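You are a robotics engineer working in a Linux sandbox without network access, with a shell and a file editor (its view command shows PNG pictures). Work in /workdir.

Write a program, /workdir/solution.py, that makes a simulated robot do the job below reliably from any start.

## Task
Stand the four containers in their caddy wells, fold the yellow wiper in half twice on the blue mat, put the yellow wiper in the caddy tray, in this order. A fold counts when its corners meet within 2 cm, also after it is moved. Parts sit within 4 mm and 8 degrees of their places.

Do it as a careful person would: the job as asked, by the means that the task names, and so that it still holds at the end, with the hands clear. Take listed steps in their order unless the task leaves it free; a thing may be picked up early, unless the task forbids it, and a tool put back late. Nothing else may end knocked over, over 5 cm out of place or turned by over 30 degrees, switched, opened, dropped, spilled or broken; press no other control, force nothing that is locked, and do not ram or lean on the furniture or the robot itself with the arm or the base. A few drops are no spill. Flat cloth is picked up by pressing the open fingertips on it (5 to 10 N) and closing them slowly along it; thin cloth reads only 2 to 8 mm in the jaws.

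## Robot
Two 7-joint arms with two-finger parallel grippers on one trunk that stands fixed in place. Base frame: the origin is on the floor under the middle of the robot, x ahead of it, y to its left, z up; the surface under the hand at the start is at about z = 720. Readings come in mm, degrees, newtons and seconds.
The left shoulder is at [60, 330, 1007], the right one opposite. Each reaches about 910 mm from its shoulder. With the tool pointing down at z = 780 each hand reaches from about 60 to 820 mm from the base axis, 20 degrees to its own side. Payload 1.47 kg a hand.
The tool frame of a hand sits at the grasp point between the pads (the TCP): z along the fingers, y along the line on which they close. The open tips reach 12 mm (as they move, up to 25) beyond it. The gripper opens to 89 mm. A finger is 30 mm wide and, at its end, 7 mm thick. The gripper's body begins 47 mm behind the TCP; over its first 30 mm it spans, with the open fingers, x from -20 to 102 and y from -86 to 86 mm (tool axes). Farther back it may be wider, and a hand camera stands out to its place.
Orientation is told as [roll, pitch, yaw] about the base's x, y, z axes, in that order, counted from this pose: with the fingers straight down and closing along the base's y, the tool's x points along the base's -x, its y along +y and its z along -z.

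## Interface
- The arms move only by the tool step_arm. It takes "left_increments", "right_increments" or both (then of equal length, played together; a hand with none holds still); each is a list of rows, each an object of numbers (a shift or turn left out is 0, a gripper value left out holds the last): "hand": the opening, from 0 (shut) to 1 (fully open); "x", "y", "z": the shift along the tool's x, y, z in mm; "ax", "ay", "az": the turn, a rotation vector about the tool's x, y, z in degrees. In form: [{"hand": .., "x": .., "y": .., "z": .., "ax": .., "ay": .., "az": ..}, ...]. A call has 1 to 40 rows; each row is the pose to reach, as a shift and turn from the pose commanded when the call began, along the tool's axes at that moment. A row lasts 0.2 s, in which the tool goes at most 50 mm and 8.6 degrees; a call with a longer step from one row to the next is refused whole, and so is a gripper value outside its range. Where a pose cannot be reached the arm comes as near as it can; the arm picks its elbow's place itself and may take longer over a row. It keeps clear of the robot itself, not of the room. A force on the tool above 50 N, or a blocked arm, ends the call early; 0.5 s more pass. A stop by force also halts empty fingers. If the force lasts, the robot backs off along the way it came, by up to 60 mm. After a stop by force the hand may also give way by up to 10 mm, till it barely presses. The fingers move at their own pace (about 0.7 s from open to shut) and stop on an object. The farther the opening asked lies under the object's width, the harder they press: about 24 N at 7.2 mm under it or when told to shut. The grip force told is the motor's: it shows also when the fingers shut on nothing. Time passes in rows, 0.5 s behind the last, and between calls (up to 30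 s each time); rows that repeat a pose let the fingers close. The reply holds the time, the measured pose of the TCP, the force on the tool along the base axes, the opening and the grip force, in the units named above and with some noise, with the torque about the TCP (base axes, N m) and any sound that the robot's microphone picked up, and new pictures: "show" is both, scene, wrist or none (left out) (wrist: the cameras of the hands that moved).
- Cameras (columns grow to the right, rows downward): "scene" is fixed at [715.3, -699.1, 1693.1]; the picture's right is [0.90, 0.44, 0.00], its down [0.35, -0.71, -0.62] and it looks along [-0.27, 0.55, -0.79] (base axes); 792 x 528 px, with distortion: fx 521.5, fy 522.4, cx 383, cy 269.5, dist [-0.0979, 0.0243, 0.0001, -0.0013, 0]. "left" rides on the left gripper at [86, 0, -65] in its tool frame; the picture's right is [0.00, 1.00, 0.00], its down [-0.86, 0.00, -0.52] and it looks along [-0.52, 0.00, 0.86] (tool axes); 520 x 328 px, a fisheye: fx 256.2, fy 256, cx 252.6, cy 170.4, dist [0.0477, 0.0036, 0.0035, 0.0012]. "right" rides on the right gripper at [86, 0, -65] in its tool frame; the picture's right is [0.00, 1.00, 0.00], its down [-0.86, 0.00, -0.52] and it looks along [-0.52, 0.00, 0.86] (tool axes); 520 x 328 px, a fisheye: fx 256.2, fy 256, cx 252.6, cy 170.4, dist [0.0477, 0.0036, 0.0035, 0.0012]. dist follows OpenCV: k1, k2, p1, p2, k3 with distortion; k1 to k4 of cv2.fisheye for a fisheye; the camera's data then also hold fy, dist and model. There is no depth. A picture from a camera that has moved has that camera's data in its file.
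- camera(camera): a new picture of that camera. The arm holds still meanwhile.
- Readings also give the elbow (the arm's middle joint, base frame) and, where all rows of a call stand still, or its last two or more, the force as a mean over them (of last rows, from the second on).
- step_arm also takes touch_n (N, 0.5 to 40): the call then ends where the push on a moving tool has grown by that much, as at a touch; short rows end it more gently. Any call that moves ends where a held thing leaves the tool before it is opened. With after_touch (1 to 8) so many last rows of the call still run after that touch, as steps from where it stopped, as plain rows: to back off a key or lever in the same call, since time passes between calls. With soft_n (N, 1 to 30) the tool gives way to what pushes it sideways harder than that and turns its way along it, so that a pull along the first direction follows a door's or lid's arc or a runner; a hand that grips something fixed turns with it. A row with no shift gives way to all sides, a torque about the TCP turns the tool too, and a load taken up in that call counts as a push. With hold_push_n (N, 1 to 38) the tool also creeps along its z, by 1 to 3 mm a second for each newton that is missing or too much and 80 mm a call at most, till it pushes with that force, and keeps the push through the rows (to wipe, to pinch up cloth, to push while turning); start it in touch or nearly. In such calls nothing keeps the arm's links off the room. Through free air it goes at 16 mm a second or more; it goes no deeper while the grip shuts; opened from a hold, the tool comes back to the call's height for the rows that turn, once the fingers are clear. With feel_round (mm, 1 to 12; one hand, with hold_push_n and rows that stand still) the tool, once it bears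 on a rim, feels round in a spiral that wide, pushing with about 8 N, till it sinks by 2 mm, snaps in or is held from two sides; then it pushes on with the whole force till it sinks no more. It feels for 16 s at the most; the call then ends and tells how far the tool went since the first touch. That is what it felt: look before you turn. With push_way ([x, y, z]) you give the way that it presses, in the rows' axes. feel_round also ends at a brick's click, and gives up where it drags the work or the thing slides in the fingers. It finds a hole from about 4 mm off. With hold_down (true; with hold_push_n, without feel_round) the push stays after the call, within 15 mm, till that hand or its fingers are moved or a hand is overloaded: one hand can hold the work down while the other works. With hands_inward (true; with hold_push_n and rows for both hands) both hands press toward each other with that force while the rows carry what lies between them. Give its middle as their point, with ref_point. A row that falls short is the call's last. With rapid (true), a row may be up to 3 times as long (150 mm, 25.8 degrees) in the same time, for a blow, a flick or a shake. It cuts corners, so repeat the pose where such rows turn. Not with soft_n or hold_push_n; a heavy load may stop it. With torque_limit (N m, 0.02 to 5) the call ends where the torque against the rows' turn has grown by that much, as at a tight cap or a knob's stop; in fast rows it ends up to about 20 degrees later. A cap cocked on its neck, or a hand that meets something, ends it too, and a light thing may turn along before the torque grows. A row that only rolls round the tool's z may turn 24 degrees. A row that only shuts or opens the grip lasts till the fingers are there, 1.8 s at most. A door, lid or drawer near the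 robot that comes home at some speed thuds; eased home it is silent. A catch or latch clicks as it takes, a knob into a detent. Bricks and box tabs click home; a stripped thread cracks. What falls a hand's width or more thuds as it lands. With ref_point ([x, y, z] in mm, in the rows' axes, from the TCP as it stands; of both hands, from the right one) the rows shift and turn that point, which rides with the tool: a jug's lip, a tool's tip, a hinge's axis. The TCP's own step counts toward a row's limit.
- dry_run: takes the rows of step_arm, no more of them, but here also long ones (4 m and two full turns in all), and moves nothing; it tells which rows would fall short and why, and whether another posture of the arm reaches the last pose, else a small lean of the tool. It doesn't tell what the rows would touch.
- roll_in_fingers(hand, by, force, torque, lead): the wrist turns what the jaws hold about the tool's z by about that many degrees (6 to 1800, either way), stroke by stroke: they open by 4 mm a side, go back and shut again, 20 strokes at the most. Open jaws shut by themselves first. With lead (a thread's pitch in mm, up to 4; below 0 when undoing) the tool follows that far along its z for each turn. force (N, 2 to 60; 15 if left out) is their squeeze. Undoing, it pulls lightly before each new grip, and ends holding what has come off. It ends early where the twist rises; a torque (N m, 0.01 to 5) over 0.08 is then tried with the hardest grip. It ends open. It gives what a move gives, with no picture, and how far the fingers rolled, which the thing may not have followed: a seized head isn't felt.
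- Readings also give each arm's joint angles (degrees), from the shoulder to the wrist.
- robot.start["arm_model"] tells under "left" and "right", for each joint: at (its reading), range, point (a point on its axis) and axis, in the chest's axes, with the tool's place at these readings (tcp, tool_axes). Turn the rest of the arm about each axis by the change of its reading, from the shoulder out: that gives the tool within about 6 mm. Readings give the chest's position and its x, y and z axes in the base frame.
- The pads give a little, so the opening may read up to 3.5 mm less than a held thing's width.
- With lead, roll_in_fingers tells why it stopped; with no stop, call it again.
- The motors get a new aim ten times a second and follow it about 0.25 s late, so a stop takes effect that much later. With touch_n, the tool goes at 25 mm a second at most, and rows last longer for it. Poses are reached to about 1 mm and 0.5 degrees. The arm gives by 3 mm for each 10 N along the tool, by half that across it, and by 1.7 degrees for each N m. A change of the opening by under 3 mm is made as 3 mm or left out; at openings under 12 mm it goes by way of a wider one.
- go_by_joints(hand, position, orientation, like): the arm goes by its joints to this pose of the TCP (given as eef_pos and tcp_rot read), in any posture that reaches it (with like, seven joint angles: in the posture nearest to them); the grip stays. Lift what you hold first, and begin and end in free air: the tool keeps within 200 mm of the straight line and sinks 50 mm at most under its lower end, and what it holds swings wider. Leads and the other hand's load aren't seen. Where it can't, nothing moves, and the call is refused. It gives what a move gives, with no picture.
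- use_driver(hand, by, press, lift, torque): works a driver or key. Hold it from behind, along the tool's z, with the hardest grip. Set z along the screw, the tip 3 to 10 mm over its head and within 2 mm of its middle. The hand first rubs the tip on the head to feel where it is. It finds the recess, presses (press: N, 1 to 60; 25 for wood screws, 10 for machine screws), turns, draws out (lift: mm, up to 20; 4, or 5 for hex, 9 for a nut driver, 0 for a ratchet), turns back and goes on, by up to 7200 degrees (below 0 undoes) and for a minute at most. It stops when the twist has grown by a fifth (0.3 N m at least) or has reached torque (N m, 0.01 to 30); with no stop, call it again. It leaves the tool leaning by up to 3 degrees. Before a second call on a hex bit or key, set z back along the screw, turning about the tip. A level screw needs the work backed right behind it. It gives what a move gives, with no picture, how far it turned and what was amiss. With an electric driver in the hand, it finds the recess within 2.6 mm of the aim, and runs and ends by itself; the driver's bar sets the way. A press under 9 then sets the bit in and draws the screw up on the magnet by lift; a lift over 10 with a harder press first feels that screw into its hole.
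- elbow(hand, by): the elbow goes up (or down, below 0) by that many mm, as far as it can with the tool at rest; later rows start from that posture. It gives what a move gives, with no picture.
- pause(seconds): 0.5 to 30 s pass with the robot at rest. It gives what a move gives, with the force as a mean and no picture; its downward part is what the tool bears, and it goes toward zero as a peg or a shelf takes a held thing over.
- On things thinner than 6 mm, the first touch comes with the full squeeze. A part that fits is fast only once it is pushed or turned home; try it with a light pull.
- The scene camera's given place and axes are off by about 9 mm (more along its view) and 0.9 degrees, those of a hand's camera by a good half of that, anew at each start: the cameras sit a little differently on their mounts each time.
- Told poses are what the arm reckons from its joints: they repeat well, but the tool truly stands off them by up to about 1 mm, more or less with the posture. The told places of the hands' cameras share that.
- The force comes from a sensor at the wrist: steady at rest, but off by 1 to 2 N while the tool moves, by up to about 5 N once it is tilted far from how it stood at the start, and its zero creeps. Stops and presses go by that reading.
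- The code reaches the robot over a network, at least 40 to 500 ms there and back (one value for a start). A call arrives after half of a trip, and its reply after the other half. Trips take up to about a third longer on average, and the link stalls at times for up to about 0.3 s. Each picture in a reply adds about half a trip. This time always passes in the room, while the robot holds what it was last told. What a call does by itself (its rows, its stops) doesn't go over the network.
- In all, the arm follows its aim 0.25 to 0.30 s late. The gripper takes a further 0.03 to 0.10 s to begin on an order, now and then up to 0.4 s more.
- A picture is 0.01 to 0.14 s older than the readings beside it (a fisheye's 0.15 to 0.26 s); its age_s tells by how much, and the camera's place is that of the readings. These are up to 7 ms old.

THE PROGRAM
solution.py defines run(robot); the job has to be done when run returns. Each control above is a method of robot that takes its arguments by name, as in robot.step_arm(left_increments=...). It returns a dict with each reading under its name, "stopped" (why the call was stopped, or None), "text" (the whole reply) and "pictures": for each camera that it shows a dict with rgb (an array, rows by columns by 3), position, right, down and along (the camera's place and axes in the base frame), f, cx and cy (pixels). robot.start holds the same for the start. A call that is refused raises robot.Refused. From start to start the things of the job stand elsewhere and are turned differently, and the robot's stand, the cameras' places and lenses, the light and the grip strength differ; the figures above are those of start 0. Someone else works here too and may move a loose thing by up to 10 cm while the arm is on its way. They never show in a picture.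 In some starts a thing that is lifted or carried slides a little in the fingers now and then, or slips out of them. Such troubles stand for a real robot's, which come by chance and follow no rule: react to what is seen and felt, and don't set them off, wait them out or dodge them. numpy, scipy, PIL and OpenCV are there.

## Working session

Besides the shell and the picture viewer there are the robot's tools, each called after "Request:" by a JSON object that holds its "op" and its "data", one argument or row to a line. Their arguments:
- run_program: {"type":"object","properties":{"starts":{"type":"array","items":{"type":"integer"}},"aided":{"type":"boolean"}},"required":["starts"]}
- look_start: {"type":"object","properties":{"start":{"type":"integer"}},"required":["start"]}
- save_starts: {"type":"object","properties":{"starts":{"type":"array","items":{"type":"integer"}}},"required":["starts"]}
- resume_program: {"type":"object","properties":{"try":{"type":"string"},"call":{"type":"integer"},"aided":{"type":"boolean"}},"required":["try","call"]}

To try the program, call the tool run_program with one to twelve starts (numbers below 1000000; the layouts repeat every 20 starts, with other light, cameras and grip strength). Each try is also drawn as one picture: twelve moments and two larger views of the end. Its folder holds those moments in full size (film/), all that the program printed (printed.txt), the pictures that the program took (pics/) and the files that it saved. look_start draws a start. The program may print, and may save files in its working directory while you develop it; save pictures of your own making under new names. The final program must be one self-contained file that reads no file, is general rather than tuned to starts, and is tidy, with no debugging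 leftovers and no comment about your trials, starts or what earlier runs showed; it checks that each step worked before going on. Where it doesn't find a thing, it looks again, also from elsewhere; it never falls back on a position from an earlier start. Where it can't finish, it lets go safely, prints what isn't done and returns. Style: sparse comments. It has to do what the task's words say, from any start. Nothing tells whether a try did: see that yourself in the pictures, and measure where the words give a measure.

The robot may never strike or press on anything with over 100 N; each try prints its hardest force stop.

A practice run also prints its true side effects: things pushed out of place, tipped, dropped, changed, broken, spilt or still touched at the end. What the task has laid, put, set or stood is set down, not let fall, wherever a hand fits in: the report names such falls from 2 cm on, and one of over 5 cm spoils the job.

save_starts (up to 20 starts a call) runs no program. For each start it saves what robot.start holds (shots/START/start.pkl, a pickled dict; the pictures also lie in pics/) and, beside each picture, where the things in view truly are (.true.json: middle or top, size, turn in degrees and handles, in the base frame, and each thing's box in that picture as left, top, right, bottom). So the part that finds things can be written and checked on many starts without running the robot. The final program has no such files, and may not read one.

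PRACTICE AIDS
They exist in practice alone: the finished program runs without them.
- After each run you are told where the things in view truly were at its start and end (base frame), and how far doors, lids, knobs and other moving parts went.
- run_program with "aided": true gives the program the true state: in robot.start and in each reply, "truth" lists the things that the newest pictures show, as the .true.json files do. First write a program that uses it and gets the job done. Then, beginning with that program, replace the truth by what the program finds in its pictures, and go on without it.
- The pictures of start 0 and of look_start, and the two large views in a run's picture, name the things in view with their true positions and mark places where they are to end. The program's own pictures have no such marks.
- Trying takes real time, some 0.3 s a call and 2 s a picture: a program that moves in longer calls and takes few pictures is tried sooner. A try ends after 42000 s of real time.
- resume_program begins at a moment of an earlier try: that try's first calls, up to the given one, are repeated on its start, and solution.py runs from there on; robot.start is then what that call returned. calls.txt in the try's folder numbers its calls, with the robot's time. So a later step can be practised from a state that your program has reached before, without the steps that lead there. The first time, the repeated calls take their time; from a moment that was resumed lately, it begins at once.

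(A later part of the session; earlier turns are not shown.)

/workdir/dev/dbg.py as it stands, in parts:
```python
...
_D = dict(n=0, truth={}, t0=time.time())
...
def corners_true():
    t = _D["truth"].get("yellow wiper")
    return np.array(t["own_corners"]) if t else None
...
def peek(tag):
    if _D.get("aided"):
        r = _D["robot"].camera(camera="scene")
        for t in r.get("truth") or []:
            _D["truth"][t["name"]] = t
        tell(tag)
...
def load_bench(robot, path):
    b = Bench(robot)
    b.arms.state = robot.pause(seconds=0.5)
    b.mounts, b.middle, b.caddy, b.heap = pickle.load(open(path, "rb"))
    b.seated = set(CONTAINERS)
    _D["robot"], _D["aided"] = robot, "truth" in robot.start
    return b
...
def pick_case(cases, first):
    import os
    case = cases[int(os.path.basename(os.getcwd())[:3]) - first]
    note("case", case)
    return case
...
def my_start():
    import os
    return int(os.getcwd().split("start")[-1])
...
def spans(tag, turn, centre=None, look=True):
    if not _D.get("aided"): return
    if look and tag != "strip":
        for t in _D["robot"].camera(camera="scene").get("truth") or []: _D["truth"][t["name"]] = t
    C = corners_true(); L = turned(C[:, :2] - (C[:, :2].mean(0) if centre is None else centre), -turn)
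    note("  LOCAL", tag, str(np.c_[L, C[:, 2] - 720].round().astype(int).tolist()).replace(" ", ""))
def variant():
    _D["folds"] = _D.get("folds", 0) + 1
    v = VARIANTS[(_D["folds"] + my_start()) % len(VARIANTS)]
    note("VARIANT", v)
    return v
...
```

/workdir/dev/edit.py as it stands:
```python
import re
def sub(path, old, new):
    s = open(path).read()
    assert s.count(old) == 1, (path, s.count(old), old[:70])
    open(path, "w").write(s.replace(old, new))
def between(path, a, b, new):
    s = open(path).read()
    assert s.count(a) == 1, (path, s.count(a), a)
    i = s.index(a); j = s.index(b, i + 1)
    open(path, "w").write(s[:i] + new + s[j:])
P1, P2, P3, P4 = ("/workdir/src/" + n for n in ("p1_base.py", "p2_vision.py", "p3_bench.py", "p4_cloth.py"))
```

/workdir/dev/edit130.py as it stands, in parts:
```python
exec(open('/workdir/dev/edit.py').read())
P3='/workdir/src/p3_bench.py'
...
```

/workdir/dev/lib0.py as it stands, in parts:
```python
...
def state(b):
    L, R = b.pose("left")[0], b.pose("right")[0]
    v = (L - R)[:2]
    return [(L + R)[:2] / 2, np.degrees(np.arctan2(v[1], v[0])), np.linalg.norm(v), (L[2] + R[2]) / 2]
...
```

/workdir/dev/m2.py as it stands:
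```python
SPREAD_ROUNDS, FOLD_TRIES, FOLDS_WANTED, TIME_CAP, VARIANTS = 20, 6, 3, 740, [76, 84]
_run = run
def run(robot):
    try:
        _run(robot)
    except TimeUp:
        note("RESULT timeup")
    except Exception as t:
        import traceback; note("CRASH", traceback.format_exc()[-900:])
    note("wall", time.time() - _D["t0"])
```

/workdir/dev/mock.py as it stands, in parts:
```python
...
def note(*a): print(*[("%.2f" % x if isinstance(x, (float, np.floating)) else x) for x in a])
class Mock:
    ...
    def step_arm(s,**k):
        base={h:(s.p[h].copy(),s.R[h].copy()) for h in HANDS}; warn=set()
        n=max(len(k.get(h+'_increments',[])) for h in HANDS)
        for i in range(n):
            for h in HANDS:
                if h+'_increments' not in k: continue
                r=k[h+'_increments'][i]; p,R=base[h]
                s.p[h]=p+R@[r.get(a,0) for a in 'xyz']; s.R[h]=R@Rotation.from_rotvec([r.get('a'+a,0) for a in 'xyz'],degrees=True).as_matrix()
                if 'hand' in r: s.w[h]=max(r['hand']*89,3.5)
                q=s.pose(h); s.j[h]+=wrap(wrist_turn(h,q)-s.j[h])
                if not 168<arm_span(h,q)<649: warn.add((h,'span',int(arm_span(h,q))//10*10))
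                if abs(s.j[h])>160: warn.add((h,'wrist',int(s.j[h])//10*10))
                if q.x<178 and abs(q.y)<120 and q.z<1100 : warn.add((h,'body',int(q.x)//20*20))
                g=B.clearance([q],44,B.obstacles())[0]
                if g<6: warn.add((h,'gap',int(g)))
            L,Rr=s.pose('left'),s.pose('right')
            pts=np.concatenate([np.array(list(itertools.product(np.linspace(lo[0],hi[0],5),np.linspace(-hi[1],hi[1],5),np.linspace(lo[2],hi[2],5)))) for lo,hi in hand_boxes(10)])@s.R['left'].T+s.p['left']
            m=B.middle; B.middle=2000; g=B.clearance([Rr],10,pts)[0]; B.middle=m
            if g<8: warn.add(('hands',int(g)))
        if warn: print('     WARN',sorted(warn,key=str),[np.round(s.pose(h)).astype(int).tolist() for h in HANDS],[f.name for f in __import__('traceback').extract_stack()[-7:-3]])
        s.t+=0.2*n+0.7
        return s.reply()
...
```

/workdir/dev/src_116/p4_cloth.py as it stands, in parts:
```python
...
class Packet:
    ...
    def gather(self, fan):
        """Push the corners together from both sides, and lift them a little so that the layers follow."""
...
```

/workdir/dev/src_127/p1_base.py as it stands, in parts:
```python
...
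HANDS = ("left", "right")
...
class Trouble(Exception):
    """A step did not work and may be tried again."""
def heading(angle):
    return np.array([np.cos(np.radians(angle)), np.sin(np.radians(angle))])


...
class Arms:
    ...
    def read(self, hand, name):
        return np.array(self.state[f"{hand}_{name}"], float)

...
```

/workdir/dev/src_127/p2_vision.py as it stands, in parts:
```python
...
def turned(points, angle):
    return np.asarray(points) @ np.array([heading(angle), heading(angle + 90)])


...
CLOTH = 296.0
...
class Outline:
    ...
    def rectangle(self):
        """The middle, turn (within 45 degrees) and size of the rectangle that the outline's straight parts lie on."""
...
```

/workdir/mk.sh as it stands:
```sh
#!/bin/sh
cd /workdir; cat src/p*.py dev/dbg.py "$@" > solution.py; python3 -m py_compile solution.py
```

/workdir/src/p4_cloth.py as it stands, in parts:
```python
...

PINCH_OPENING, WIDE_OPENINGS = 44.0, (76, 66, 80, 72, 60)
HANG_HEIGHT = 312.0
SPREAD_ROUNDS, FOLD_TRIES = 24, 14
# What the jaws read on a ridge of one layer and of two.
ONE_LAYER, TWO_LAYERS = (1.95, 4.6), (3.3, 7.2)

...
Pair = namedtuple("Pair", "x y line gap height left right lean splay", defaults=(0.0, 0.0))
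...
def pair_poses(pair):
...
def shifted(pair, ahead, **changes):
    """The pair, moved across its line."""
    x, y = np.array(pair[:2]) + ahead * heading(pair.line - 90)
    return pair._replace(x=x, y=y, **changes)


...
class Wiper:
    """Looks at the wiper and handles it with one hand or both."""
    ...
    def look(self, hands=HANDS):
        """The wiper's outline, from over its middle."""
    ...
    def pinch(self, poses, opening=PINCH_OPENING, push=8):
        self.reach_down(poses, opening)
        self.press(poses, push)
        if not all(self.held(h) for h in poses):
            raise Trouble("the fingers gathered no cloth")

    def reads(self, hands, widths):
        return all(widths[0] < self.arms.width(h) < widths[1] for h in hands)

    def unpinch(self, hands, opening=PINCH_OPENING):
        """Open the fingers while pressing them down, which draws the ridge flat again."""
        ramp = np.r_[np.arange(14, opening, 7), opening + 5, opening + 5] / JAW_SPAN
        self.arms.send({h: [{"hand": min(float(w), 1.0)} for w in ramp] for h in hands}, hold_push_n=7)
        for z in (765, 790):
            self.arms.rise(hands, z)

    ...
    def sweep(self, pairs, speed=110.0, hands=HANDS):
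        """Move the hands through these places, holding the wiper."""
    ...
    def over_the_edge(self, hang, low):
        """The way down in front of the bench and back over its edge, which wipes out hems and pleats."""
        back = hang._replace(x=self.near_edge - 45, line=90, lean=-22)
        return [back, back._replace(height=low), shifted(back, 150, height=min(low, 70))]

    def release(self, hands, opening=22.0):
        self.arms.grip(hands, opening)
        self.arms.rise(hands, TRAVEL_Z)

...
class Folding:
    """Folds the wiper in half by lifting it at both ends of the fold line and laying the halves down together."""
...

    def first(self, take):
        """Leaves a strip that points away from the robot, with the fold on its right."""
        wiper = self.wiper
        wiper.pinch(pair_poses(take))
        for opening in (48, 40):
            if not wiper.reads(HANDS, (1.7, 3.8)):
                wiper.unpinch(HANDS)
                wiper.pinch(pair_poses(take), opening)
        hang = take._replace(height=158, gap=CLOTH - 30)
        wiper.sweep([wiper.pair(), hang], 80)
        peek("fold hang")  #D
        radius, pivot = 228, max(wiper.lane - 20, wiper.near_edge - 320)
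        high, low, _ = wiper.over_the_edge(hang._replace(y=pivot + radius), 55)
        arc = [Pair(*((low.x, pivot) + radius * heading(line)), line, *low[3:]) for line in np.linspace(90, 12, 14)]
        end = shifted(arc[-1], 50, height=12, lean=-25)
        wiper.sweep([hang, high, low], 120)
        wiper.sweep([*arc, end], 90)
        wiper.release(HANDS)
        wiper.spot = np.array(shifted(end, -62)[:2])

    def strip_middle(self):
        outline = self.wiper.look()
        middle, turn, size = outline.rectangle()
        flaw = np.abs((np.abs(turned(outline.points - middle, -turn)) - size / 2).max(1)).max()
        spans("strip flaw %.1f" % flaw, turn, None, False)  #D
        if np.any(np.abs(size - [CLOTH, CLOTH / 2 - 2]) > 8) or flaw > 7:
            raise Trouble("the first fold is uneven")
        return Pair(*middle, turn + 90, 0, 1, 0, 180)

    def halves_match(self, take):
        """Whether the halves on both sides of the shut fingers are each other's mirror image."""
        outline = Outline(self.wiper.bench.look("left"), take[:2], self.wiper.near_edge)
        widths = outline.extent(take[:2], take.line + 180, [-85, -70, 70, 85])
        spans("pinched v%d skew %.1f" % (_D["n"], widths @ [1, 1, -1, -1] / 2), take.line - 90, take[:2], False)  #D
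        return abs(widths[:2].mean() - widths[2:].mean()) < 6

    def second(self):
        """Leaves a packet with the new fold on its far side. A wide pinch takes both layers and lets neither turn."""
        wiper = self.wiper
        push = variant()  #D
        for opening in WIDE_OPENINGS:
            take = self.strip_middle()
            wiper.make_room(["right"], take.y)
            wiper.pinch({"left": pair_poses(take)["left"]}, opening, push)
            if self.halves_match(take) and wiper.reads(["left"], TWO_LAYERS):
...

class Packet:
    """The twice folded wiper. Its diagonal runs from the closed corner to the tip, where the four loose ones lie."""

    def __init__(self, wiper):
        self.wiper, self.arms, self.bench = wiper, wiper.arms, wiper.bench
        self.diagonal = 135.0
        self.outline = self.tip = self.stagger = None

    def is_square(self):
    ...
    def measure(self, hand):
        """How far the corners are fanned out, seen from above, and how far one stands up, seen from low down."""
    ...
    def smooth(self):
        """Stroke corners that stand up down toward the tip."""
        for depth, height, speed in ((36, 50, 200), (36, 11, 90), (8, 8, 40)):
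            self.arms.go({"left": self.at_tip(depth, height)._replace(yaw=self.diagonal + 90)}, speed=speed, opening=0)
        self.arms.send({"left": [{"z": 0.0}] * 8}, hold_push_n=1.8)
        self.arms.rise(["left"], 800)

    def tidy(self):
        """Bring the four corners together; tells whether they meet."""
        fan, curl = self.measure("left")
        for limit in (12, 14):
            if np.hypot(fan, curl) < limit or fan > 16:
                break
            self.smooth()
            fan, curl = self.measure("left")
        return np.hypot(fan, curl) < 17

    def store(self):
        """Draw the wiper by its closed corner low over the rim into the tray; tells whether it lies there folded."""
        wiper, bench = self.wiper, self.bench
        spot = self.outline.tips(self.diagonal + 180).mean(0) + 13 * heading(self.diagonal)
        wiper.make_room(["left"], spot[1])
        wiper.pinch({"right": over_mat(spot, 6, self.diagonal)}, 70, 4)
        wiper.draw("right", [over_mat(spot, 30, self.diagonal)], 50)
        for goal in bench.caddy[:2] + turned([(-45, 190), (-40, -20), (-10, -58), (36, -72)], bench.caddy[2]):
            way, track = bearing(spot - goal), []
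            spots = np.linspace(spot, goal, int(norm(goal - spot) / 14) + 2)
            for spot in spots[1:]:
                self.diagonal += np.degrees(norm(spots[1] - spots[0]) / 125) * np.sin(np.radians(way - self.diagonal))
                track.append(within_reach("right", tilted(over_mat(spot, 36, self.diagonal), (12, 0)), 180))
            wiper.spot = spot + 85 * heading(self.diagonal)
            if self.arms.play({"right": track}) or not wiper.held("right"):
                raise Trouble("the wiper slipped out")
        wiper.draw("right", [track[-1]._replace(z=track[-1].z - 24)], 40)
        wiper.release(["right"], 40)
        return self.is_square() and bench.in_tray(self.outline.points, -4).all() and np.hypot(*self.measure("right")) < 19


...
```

```bash
cd /workdir; grep -hv " T \|rect" runs/13[12]_*/log.txt | sed 's/, /,/g' | cut -c1-170
```

```text
case {'os': (66,76,80),'push': 7,'iron': 1}
VARIANT 7
  LOCAL strip flaw 2.8 [[149,0,1],[-148,1,1],[-148,1,3],[147,-1,8]]
  elbow right 125 28 [-0.1  0.5 -0.2  0.   0.1  0.2  1.5]
  press {'left': (3.2,749.6)}
  LOCAL pinched v2 skew -6.2 [[126,64,2],[-135,69,1],[-133,70,5],[124,64,9]]
  LOCAL strip flaw 6.2 [[148,-1,2],[-148,0,1],[-145,1,5],[146,-1,8]]
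  press {'left': (4.5,747.1)}
  LOCAL pinched v4 skew -4.0 [[128,55,1],[-121,51,1],[-114,52,10],[126,55,8]]
  PACKET size [162.  147.5] stagger 3.00 heel 29.41 diagonal 142.60 true ([[1,13,-15,1],[-13,11,15,-12],[5,1,11,1]],33)
  MEASURE v7 fan 27.37 curl 3.53 true ([[1,13,-15,1],[-13,11,15,-12],[5,1,11,1]],33)
   iron 36 -19 743.30 ([[2,13,-16,1],[-13,11,15,-12],[5,1,12,1]],34)
   iron 36 19 744.00 ([[2,13,-15,1],[-13,11,14,-12],[5,1,11,1]],33)
   iron 66 19 743.60 ([[1,13,-14,0],[-12,12,12,-12],[5,1,11,1]],30)
   iron 66 -19 743.30 ([[1,13,-13,0],[-12,11,11,-11],[5,1,11,1]],28)
  PACKET size [163. 148.] stagger 2.50 heel 29.87 diagonal 140.16 true ([[1,12,-14,0],[-12,12,11,-11],[5,1,11,1]],28)
  MEASURE v10 fan 26.43 curl 3.38 true ([[1,12,-14,0],[-12,12,11,-11],[5,1,11,1]],28)
  MEASURE v12 fan 26.67 curl 3.42 true ([[1,12,-14,0],[-12,12,11,-11],[5,1,10,1]],28)
wall 351.81 Mon Jan  4 13:01:42 2027 528.30
case {'os': (72,66,76),'push': 4,'iron': 1}
VARIANT 4
  LOCAL strip flaw 3.5 [[149,0,1],[-148,1,1],[-148,1,3],[147,-1,8]]
  elbow right 127 26 [-0.2 -0.1 -0.4  0.1 -0.1  0.1  1.4]
  press {'left': (6.4,747.1)}
  LOCAL pinched v2 skew -0.8 [[121,68,2],[-117,70,1],[-117,71,4],[119,68,9]]
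  PACKET size [151.5 149.5] stagger 10.50 heel 12.57 diagonal 135.13 true ([[0,-1,3,-1],[4,5,-7,-2],[6,7,8,1]],13)
  MEASURE v5 fan 15.89 curl 4.94 true ([[0,-1,3,-1],[4,5,-7,-2],[6,7,8,1]],13)
   iron 36 -19 742.90 ([[0,-1,3,-2],[4,6,-7,-2],[6,7,8,1]],13)
   iron 36 19 744.30 ([[0,-1,3,-2],[4,6,-8,-2],[6,7,8,1]],14)
   iron 66 19 745.00 ([[0,-1,3,-2],[4,6,-8,-2],[6,7,8,1]],14)
   iron 66 -19 744.50 ([[0,-1,3,-2],[4,6,-8,-2],[6,7,8,1]],14)
  PACKET size [151.5 150.5] stagger 10.50 heel 13.52 diagonal 134.94 true ([[0,-1,3,-2],[4,6,-8,-2],[6,7,8,1]],14)
  MEASURE v8 fan 16.06 curl 4.81 true ([[0,-1,3,-2],[4,6,-8,-2],[6,7,8,1]],14)
  MEASURE v10 fan 16.39 curl 2.60 true ([[0,0,3,-2],[4,6,-8,-2],[4,4,5,1]],14)
wall 273.29 Mon Jan  4 13:06:58 2027 500.40
```

```bash
cd /workdir; grep -h "PACKET\|laid" runs/129_*/log.txt; cat > dev/m9.py <<'E'
CASES = [dict(o=76, push=7), dict(o=70, push=5), dict(o=62, push=7), dict(o=80, push=4)]
FIRST = 133
def run(robot):
    k = pick_case(CASES, FIRST)
    b = load_bench(robot, BENCH % my_start())
    wiper = Wiper(b); arms = b.arms
    peek("start"); wiper.spot = corners_true()[:, :2].mean(0)
    try:
        mid = Folding(wiper).strip_middle(); middle, turn = np.array(mid[:2]), mid.line - 90
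        take = Pair(*(middle + k.get("off", -2) * heading(turn + 90)), turn + 90, k.get("gap", 114), 3, 180, 0, splay=k.get("splay", 1))
        wiper.pinch(pair_poses(take), k["o"], k["push"])
        b.look("left"); b.look("right"); spans("pinched", turn, middle, False)
        hang = take._replace(height=150, splay=k.get("splay", 4))
        high, low, _ = wiper.over_the_edge(hang._replace(y=wiper.lane + 40), 55)
        laid = [shifted(low, ahead, height=13, lean=-30) for ahead in (130, 260)]
        wiper.sweep([take, hang, high, low, shifted(low, 70), *laid], 80)
        wiper.spot = np.array(shifted(laid[-1], -50)[:2])
        wiper.release(HANDS)
        p = Packet(wiper); p.is_square()
    except Exception:
        import traceback; note("CRASH", traceback.format_exc()[-900:])
    note("wall", time.time() - _D["t0"], time.ctime(), arms.state["t"])
BENCH = "/workdir/runs/116_start%d/bench.pkl"
E
./mk.sh dev/m9.py
```

```text
(no output)
```

Request:
{"op": "resume_program", "data": {
  "try": "116_start14",
  "call": 246,
  "aided": true
}}

```text
start 14: the program ran to its end; ended at 443 s after 22 calls; force stops 0; side effects: none; picture: runs/133_start14/film.png
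truly, at the start (base frame, mm): rinse bottle middle [330.0, 550.0, 790.0], turned 102.0 degrees; swab canister middle [303.0, 318.0, 773.0], turned -148.0 degrees; duster can middle [529.0, 470.0, 782.0], turned -180.0 degrees; lens fluid vial middle [405.0, 590.0, 764.0], turned -7.0 degrees; yellow wiper middle [399.0, 60.0, 734.0], its own corners [[440.0, 83.0, 721.0], [490.0, 24.0, 740.0], [284.0, 4.0, 721.0], [403.0, 140.0, 721.0]], 29% lying open; blue mat top [430.0, 70.0, 720.0], turned -90.0 degrees; caddy tray top [370.0, -240.0, 724.0], turned -90.0 degrees; laser line leaflet middle [741.0, 50.0, 853.0], turned 90.0 degrees; wipe-down caddy middle [406.0, -240.0, 737.0], turned -90.0 degrees
truly, at the end (base frame, mm): rinse bottle middle [510.0, -156.0, 794.0], turned 100.0 degrees; swab canister middle [510.0, -335.0, 777.0], turned -147.0 degrees; duster can middle [511.0, -276.0, 786.0], turned -179.0 degrees; lens fluid vial middle [509.0, -219.0, 768.0], turned 173.0 degrees; yellow wiper middle [394.0, 143.0, 724.0], its own corners [[325.0, 210.0, 724.0], [322.0, 215.0, 725.0], [323.0, 216.0, 730.0], [326.0, 210.0, 721.0]], 26% lying open; blue mat top [430.0, 70.0, 720.0], turned -90.0 degrees; caddy tray top [370.0, -239.0, 724.0], turned -90.0 degrees
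```

Request:
{"op": "resume_program", "data": {
  "try": "116_start14",
  "call": 246,
  "aided": true
}}

```text
start 14: the program ran to its end; ended at 436 s after 21 calls; force stops 0; side effects: none; picture: runs/134_start14/film.png
truly, at the start (base frame, mm): rinse bottle middle [330.0, 550.0, 790.0], turned 102.0 degrees; swab canister middle [303.0, 318.0, 773.0], turned -148.0 degrees; duster can middle [529.0, 470.0, 782.0], turned -180.0 degrees; lens fluid vial middle [405.0, 590.0, 764.0], turned -7.0 degrees; yellow wiper middle [399.0, 60.0, 734.0], its own corners [[440.0, 83.0, 721.0], [490.0, 24.0, 740.0], [284.0, 4.0, 721.0], [403.0, 140.0, 721.0]], 29% lying open; blue mat top [430.0, 70.0, 720.0], turned -90.0 degrees; caddy tray top [370.0, -240.0, 724.0], turned -90.0 degrees; laser line leaflet middle [741.0, 50.0, 853.0], turned 90.0 degrees; wipe-down caddy middle [406.0, -240.0, 737.0], turned -90.0 degrees
truly, at the end (base frame, mm): rinse bottle middle [510.0, -156.0, 794.0], turned 100.0 degrees; swab canister middle [510.0, -335.0, 777.0], turned -147.0 degrees; duster can middle [511.0, -276.0, 786.0], turned -179.0 degrees; lens fluid vial middle [509.0, -219.0, 768.0], turned 173.0 degrees; yellow wiper middle [391.0, 141.0, 725.0], its own corners [[320.0, 204.0, 721.0], [323.0, 217.0, 721.0], [325.0, 221.0, 730.0], [330.0, 212.0, 721.0]], 27% lying open; blue mat top [430.0, 70.0, 720.0], turned -90.0 degrees; caddy tray top [370.0, -239.0, 724.0], turned -90.0 degrees
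```

Request:
{"op": "resume_program", "data": {
  "try": "116_start14",
  "call": 246,
  "aided": true
}}

```text
start 14: the program ran to its end; ended at 440 s after 22 calls; force stops 0; side effects: none; picture: runs/135_start14/film.png
truly, at the start (base frame, mm): rinse bottle middle [330.0, 550.0, 790.0], turned 102.0 degrees; swab canister middle [303.0, 318.0, 773.0], turned -148.0 degrees; duster can middle [529.0, 470.0, 782.0], turned -180.0 degrees; lens fluid vial middle [405.0, 590.0, 764.0], turned -7.0 degrees; yellow wiper middle [399.0, 60.0, 734.0], its own corners [[440.0, 83.0, 721.0], [490.0, 24.0, 740.0], [284.0, 4.0, 721.0], [403.0, 140.0, 721.0]], 29% lying open; blue mat top [430.0, 70.0, 720.0], turned -90.0 degrees; caddy tray top [370.0, -240.0, 724.0], turned -90.0 degrees; laser line leaflet middle [741.0, 50.0, 853.0], turned 90.0 degrees; wipe-down caddy middle [406.0, -240.0, 737.0], turned -90.0 degrees
truly, at the end (base frame, mm): rinse bottle middle [510.0, -156.0, 794.0], turned 100.0 degrees; swab canister middle [510.0, -335.0, 777.0], turned -147.0 degrees; duster can middle [511.0, -276.0, 786.0], turned -179.0 degrees; lens fluid vial middle [509.0, -219.0, 768.0], turned 173.0 degrees; yellow wiper middle [390.0, 141.0, 725.0], its own corners [[311.0, 200.0, 724.0], [312.0, 204.0, 725.0], [322.0, 215.0, 728.0], [327.0, 213.0, 721.0]], 27% lying open; blue mat top [430.0, 70.0, 720.0], turned -90.0 degrees; caddy tray top [370.0, -239.0, 724.0], turned -90.0 degrees
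```

Request:
{"op": "resume_program", "data": {
  "try": "116_start14",
  "call": 246,
  "aided": true
}}

```text
start 14: the program ran to its end; ended at 442 s after 22 calls; force stops 0; side effects: none; picture: runs/136_start14/film.png
truly, at the start (base frame, mm): rinse bottle middle [330.0, 550.0, 790.0], turned 102.0 degrees; swab canister middle [303.0, 318.0, 773.0], turned -148.0 degrees; duster can middle [529.0, 470.0, 782.0], turned -180.0 degrees; lens fluid vial middle [405.0, 590.0, 764.0], turned -7.0 degrees; yellow wiper middle [399.0, 60.0, 734.0], its own corners [[440.0, 83.0, 721.0], [490.0, 24.0, 740.0], [284.0, 4.0, 721.0], [403.0, 140.0, 721.0]], 29% lying open; blue mat top [430.0, 70.0, 720.0], turned -90.0 degrees; caddy tray top [370.0, -240.0, 724.0], turned -90.0 degrees; laser line leaflet middle [741.0, 50.0, 853.0], turned 90.0 degrees; wipe-down caddy middle [406.0, -240.0, 737.0], turned -90.0 degrees
truly, at the end (base frame, mm): rinse bottle middle [510.0, -156.0, 794.0], turned 100.0 degrees; swab canister middle [510.0, -335.0, 777.0], turned -147.0 degrees; duster can middle [511.0, -276.0, 786.0], turned -179.0 degrees; lens fluid vial middle [509.0, -219.0, 768.0], turned 173.0 degrees; yellow wiper middle [393.0, 141.0, 724.0], its own corners [[322.0, 211.0, 726.0], [320.0, 209.0, 726.0], [323.0, 212.0, 727.0], [324.0, 210.0, 721.0]], 27% lying open; blue mat top [430.0, 70.0, 720.0], turned -90.0 degrees; caddy tray top [370.0, -239.0, 724.0], turned -90.0 degrees
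```

```bash
cd /workdir; grep -hv " T \|rect\|elbow" runs/13[3-6]_*/log.txt | sed 's/, /,/g' | cut -c1-170
```

```text
case {'o': 76,'push': 7}
  LOCAL strip flaw 2.3 [[149,0,1],[-148,1,1],[-148,1,3],[147,-1,8]]
  press {'left': (4.8,747.5),'right': (3.8,746.2)}
  LOCAL pinched [[121,70,2],[-114,72,1],[-115,73,3],[118,70,8]]
  PACKET size [148.5 149. ] stagger 8.50 heel 13.64 diagonal 134.53 true ([[-3,3,3,-3],[1,0,-2,1],[4,5,10,1]],11)
wall 197.33 Mon Jan  4 13:11:25 2027 442.70
case {'o': 70,'push': 5}
  LOCAL strip flaw 3.2 [[149,0,1],[-148,1,1],[-148,1,3],[147,-1,8]]
  press {'left': (10.9,748.0),'right': (6.7,746.3)}
  LOCAL pinched [[121,73,2],[-117,76,1],[-117,77,3],[119,72,8]]
  PACKET size [150. 151.] stagger 11.00 heel 20.81 diagonal 130.45 true ([[-4,4,5,-5],[10,-1,-5,-3],[1,1,10,1]],20)
wall 119.93 Mon Jan  4 13:14:01 2027 435.60
case {'o': 62,'push': 7}
  LOCAL strip flaw 2.8 [[149,0,1],[-148,1,1],[-148,1,3],[147,-1,8]]
  press {'left': (3.8,747.5),'right': (3.8,746.0)}
  LOCAL pinched [[122,72,2],[-116,74,1],[-116,74,3],[120,72,8]]
  PACKET size [153.5 148.5] stagger 6.50 heel 10.36 diagonal 135.07 true ([[-1,1,2,-3],[11,7,-8,-10],[4,5,8,1]],21)
wall 172.55 Mon Jan  4 13:17:29 2027 439.40
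case {'o': 80,'push': 4}
  LOCAL strip flaw 2.8 [[149,0,1],[-148,1,1],[-148,1,3],[147,-1,8]]
  press {'left': (6.7,747.7),'right': (5.8,746.2)}
  LOCAL pinched [[120,71,2],[-115,73,1],[-115,73,3],[118,70,8]]
  PACKET size [149.5 146.5] stagger 5.50 heel 4.65 diagonal 135.14 true ([[1,1,1,-2],[0,3,-2,-1],[6,6,7,1]],6)
wall 204.81 Mon Jan  4 13:21:35 2027 441.50
```

```bash
cd /workdir; python3 - <<'E'
exec(open('/workdir/dev/edit.py').read())
sub(P4,'PINCH_OPENING, WIDE_OPENINGS = 44.0, (76, 66, 80, 72, 60)\n','PINCH_OPENING, WIDE_OPENING = 44.0, 80.0\n')
sub(P4,'(3.3, 7.2)','(3.3, 8.0)')
between(P4,'''    def strip_middle(self):''','''class Packet:''','''    def strip_middle(self):
        """The pair at both ends of the line across the strip's middle."""
        outline = self.wiper.look()
        middle, turn, size = outline.rectangle()
        flaw = np.abs((np.abs(turned(outline.points - middle, -turn)) - size / 2).max(1)).max()
        spans("strip flaw %.1f" % flaw, turn, None, False)  #D
        if np.any(np.abs(size - [CLOTH, CLOTH / 2 - 2]) > 8) or flaw > 8:
            raise Trouble("the first fold is uneven")
        return Pair(*(middle - 2 * heading(turn + 90)), turn + 90, 114, 3, 180, 0, splay=1)

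    def second(self):
        """Leaves a packet with the new fold on its far side. A wide pinch takes both layers alike."""
        wiper, take = self.wiper, self.strip_middle()
        self.gather(take, WIDE_OPENING, variant(), TWO_LAYERS)
        wiper.bench.look("left"); spans("pinched v%d" % _D["n"], take.line - 90, take[:2], False)  #D
        hang = take._replace(height=150, splay=4)
        high, low, _ = wiper.over_the_edge(hang._replace(y=wiper.lane + 40), 55)
        laid = [shifted(low, ahead, height=13, lean=-30) for ahead in (130, 260)]
        wiper.sweep([take, hang, high, low, shifted(low, 70), *laid], 80)
        wiper.release(HANDS)
        wiper.spot = np.array(shifted(laid[-1], -50)[:2])


''')
between(P4,'''    def first(self, take):''','''        hang = take._replace(height=158''','''    def gather(self, take, opening, push, widths):
        """Pinch the fold line, and again if a ridge has jammed in the fingers or lacks a layer."""
        wiper = self.wiper
        wiper.pinch(pair_poses(take), opening, push)
        for change in (-4, 2):
            if not wiper.reads(HANDS, widths):
                wiper.unpinch(HANDS, opening)
                wiper.pinch(pair_poses(take), opening + change, push)

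    def first(self, take):
        """Leaves a strip that points away from the robot, with the fold on its right."""
        wiper = self.wiper
        self.gather(take, PINCH_OPENING, 8, (1.7, 3.8))
''')
between(P4,'''        fan, curl = self.measure("left")
        for limit''','''    def store(self):''','''        fan, curl = self.measure("left")
        for limit in (6, 10):
            if curl > limit and fan < 16:
                self.smooth()
                fan, curl = self.measure("left")
        return np.hypot(fan, curl) < 16.5

''')
sub('/workdir/dev/mock.py',"s.w[h]=max(r['hand']*89,3.5)","s.w[h]=max(r['hand']*89,np.random.choice([3.5,3.5,9]))")
E
sed -i '1s/.*/SPREAD_ROUNDS, FOLD_TRIES, FOLDS_WANTED, TIME_CAP, VARIANTS = 24, 14, 4, 1080, [4.5, 7]/' dev/m2.py
./mk.sh dev/m2.py; python3 dev/mock.py "[(430,70),(630,-30),(430,-130),(530,-130),(480,70)]" 3 | grep  "===\|WARN\|TROUBLE\|True\|False\|Error\|File" | cut -c1-200 | head -40
```

```text
===== 430 70
     WARN [('left', 'gap', 4)] [[574, 302, 756, 130, 0, 0], [360, 38, 1031, -180, 19, 0]] ['round', 'hand_over', 'put_down', 'move']
     WARN [('left', 'gap', 4)] [[574, 302, 756, 130, 0, 0], [360, 38, 1031, -180, 19, 0]] ['round', 'hand_over', 'put_down', 'release']
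     WARN [('hands', 6)] [[389, 193, 792, -78, -1, 0], [413, 81, 792, 102, -1, 0]] ['pinch', 'reach_down', 'go', 'move']
     WARN [('hands', 6)] [[389, 193, 747, -78, -1, 0], [413, 81, 747, 102, -1, 0]] ['pinch', 'reach_down', 'go', 'move']
     WARN [('hands', 6)] [[389, 193, 747, -78, -1, 0], [413, 81, 747, 102, -1, 0]] ['g', 'second', 'gather', 'pinch']
     WARN [('hands', 6)] [[389, 193, 747, -78, -1, 0], [413, 81, 747, 102, -1, 0]] ['fold_and_store', 'g', 'second', 'gather']
     WARN [('hands', 6)] [[389, 193, 765, -78, -1, 0], [413, 81, 765, 102, -1, 0]] ['gather', 'unpinch', 'rise', 'move']
     WARN [('hands', 6)] [[389, 193, 790, -78, -1, 0], [413, 81, 790, 102, -1, 0]] ['gather', 'unpinch', 'rise', 'move']
     WARN [('hands', 6)] [[389, 193, 900, -78, -1, 0], [413, 81, 900, 102, -1, 0]] ['pinch', 'reach_down', 'rise', 'move']
     WARN [('hands', 6)] [[389, 193, 792, -78, -1, 0], [413, 81, 792, 102, -1, 0]] ['pinch', 'reach_down', 'go', 'move']
     WARN [('hands', 6)] [[389, 193, 747, -78, -1, 0], [413, 81, 747, 102, -1, 0]] ['pinch', 'reach_down', 'go', 'move']
     WARN [('hands', 6)] [[389, 193, 747, -78, -1, 0], [413, 81, 747, 102, -1, 0]] ['g', 'second', 'gather', 'pinch']
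     WARN [('hands', 7), ('right', 'wrist', -160), ('right', 'wrist', -170)] [[322, 198, 754, -89, -4, -30], [322, 81, 754, 89, -4, 30]] ['fold_and_store', 'g', 'second', 'sweep']
True 281.1000000000002
===== 630 -30
     WARN [('hands', 6)] [[589, 218, 792, -78, -1, 0], [613, 106, 792, 102, -1, 0]] ['pinch', 'reach_down', 'go', 'move']
     WARN [('hands', 6)] [[589, 218, 747, -78, -1, 0], [613, 106, 747, 102, -1, 0]] ['pinch', 'reach_down', 'go', 'move']
     WARN [('hands', 6)] [[589, 218, 747, -78, -1, 0], [613, 106, 747, 102, -1, 0]] ['g', 'second', 'gather', 'pinch']
     WARN [('hands', 7)] [[497, 99, 771, -89, -4, -27], [497, -19, 771, 89, -4, 27]] ['fold_and_store', 'g', 'second', 'sweep']
True 284.30000000000024
===== 430 -130
     WARN [('right', 'gap', 4)] [[360, 295, 1031, 180, 19, 0], [574, 31, 756, -130, 0, 0]] ['round', 'hand_over', 'put_down', 'move']
     WARN [('right', 'gap', 4)] [[360, 295, 1031, 180, 19, 0], [574, 31, 756, -130, 0, 0]] ['round', 'hand_over', 'put_down', 'release']
     WARN [('hands', 6)] [[389, 93, 792, -78, -1, 0], [413, -19, 792, 102, -1, 0]] ['pinch', 'reach_down', 'go', 'move']
     WARN [('hands', 6)] [[389, 93, 747, -78, -1, 0], [413, -19, 747, 102, -1, 0]] ['pinch', 'reach_down', 'go', 'move']
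     WARN [('hands', 6)] [[389, 93, 747, -78, -1, 0], [413, -19, 747, 102, -1, 0]] ['g', 'second', 'gather', 'pinch']
     WARN [('hands', 7)] [[322, 99, 754, -89, -4, -30], [322, -19, 754, 89, -4, 30]] ['fold_and_store', 'g', 'second', 'sweep']
True 242.80000000000015
===== 530 -130
     WARN [('right', 'gap', 5)] [[425, 295, 1031, 180, 19, 0], [674, 31, 756, -130, 1, 0]] ['round', 'hand_over', 'put_down', 'move']
     WARN [('right', 'gap', 5)] [[425, 295, 1031, 180, 19, 0], [674, 31, 756, -130, 1, 0]] ['round', 'hand_over', 'put_down', 'release']
     WARN [('hands', 6)] [[489, 118, 792, -78, -1, 0], [513, 6, 792, 102, -1, 0]] ['pinch', 'reach_down', 'go', 'move']
     WARN [('hands', 6)] [[489, 118, 747, -78, -1, 0], [513, 6, 747, 102, -1, 0]] ['pinch', 'reach_down', 'go', 'move']
     WARN [('hands', 6)] [[489, 118, 747, -78, -1, 0], [513, 6, 747, 102, -1, 0]] ['g', 'second', 'gather', 'pinch']
     WARN [('hands', 6)] [[489, 118, 747, -78, -1, 0], [513, 6, 747, 102, -1, 0]] ['fold_and_store', 'g', 'second', 'gather']
     WARN [('hands', 6)] [[489, 118, 765, -78, -1, 0], [513, 6, 765, 102, -1, 0]] ['gather', 'unpinch', 'rise', 'move']
     WARN [('hands', 6)] [[489, 118, 790, -78, -1, 0], [513, 6, 790, 102, -1, 0]] ['gather', 'unpinch', 'rise', 'move']
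     WARN [('hands', 6)] [[489, 118, 900, -78, -1, 0], [513, 6, 900, 102, -1, 0]] ['pinch', 'reach_down', 'rise', 'move']
     WARN [('hands', 6)] [[489, 118, 792, -78, -1, 0], [513, 6, 792, 102, -1, 0]] ['pinch', 'reach_down', 'go', 'move']
```

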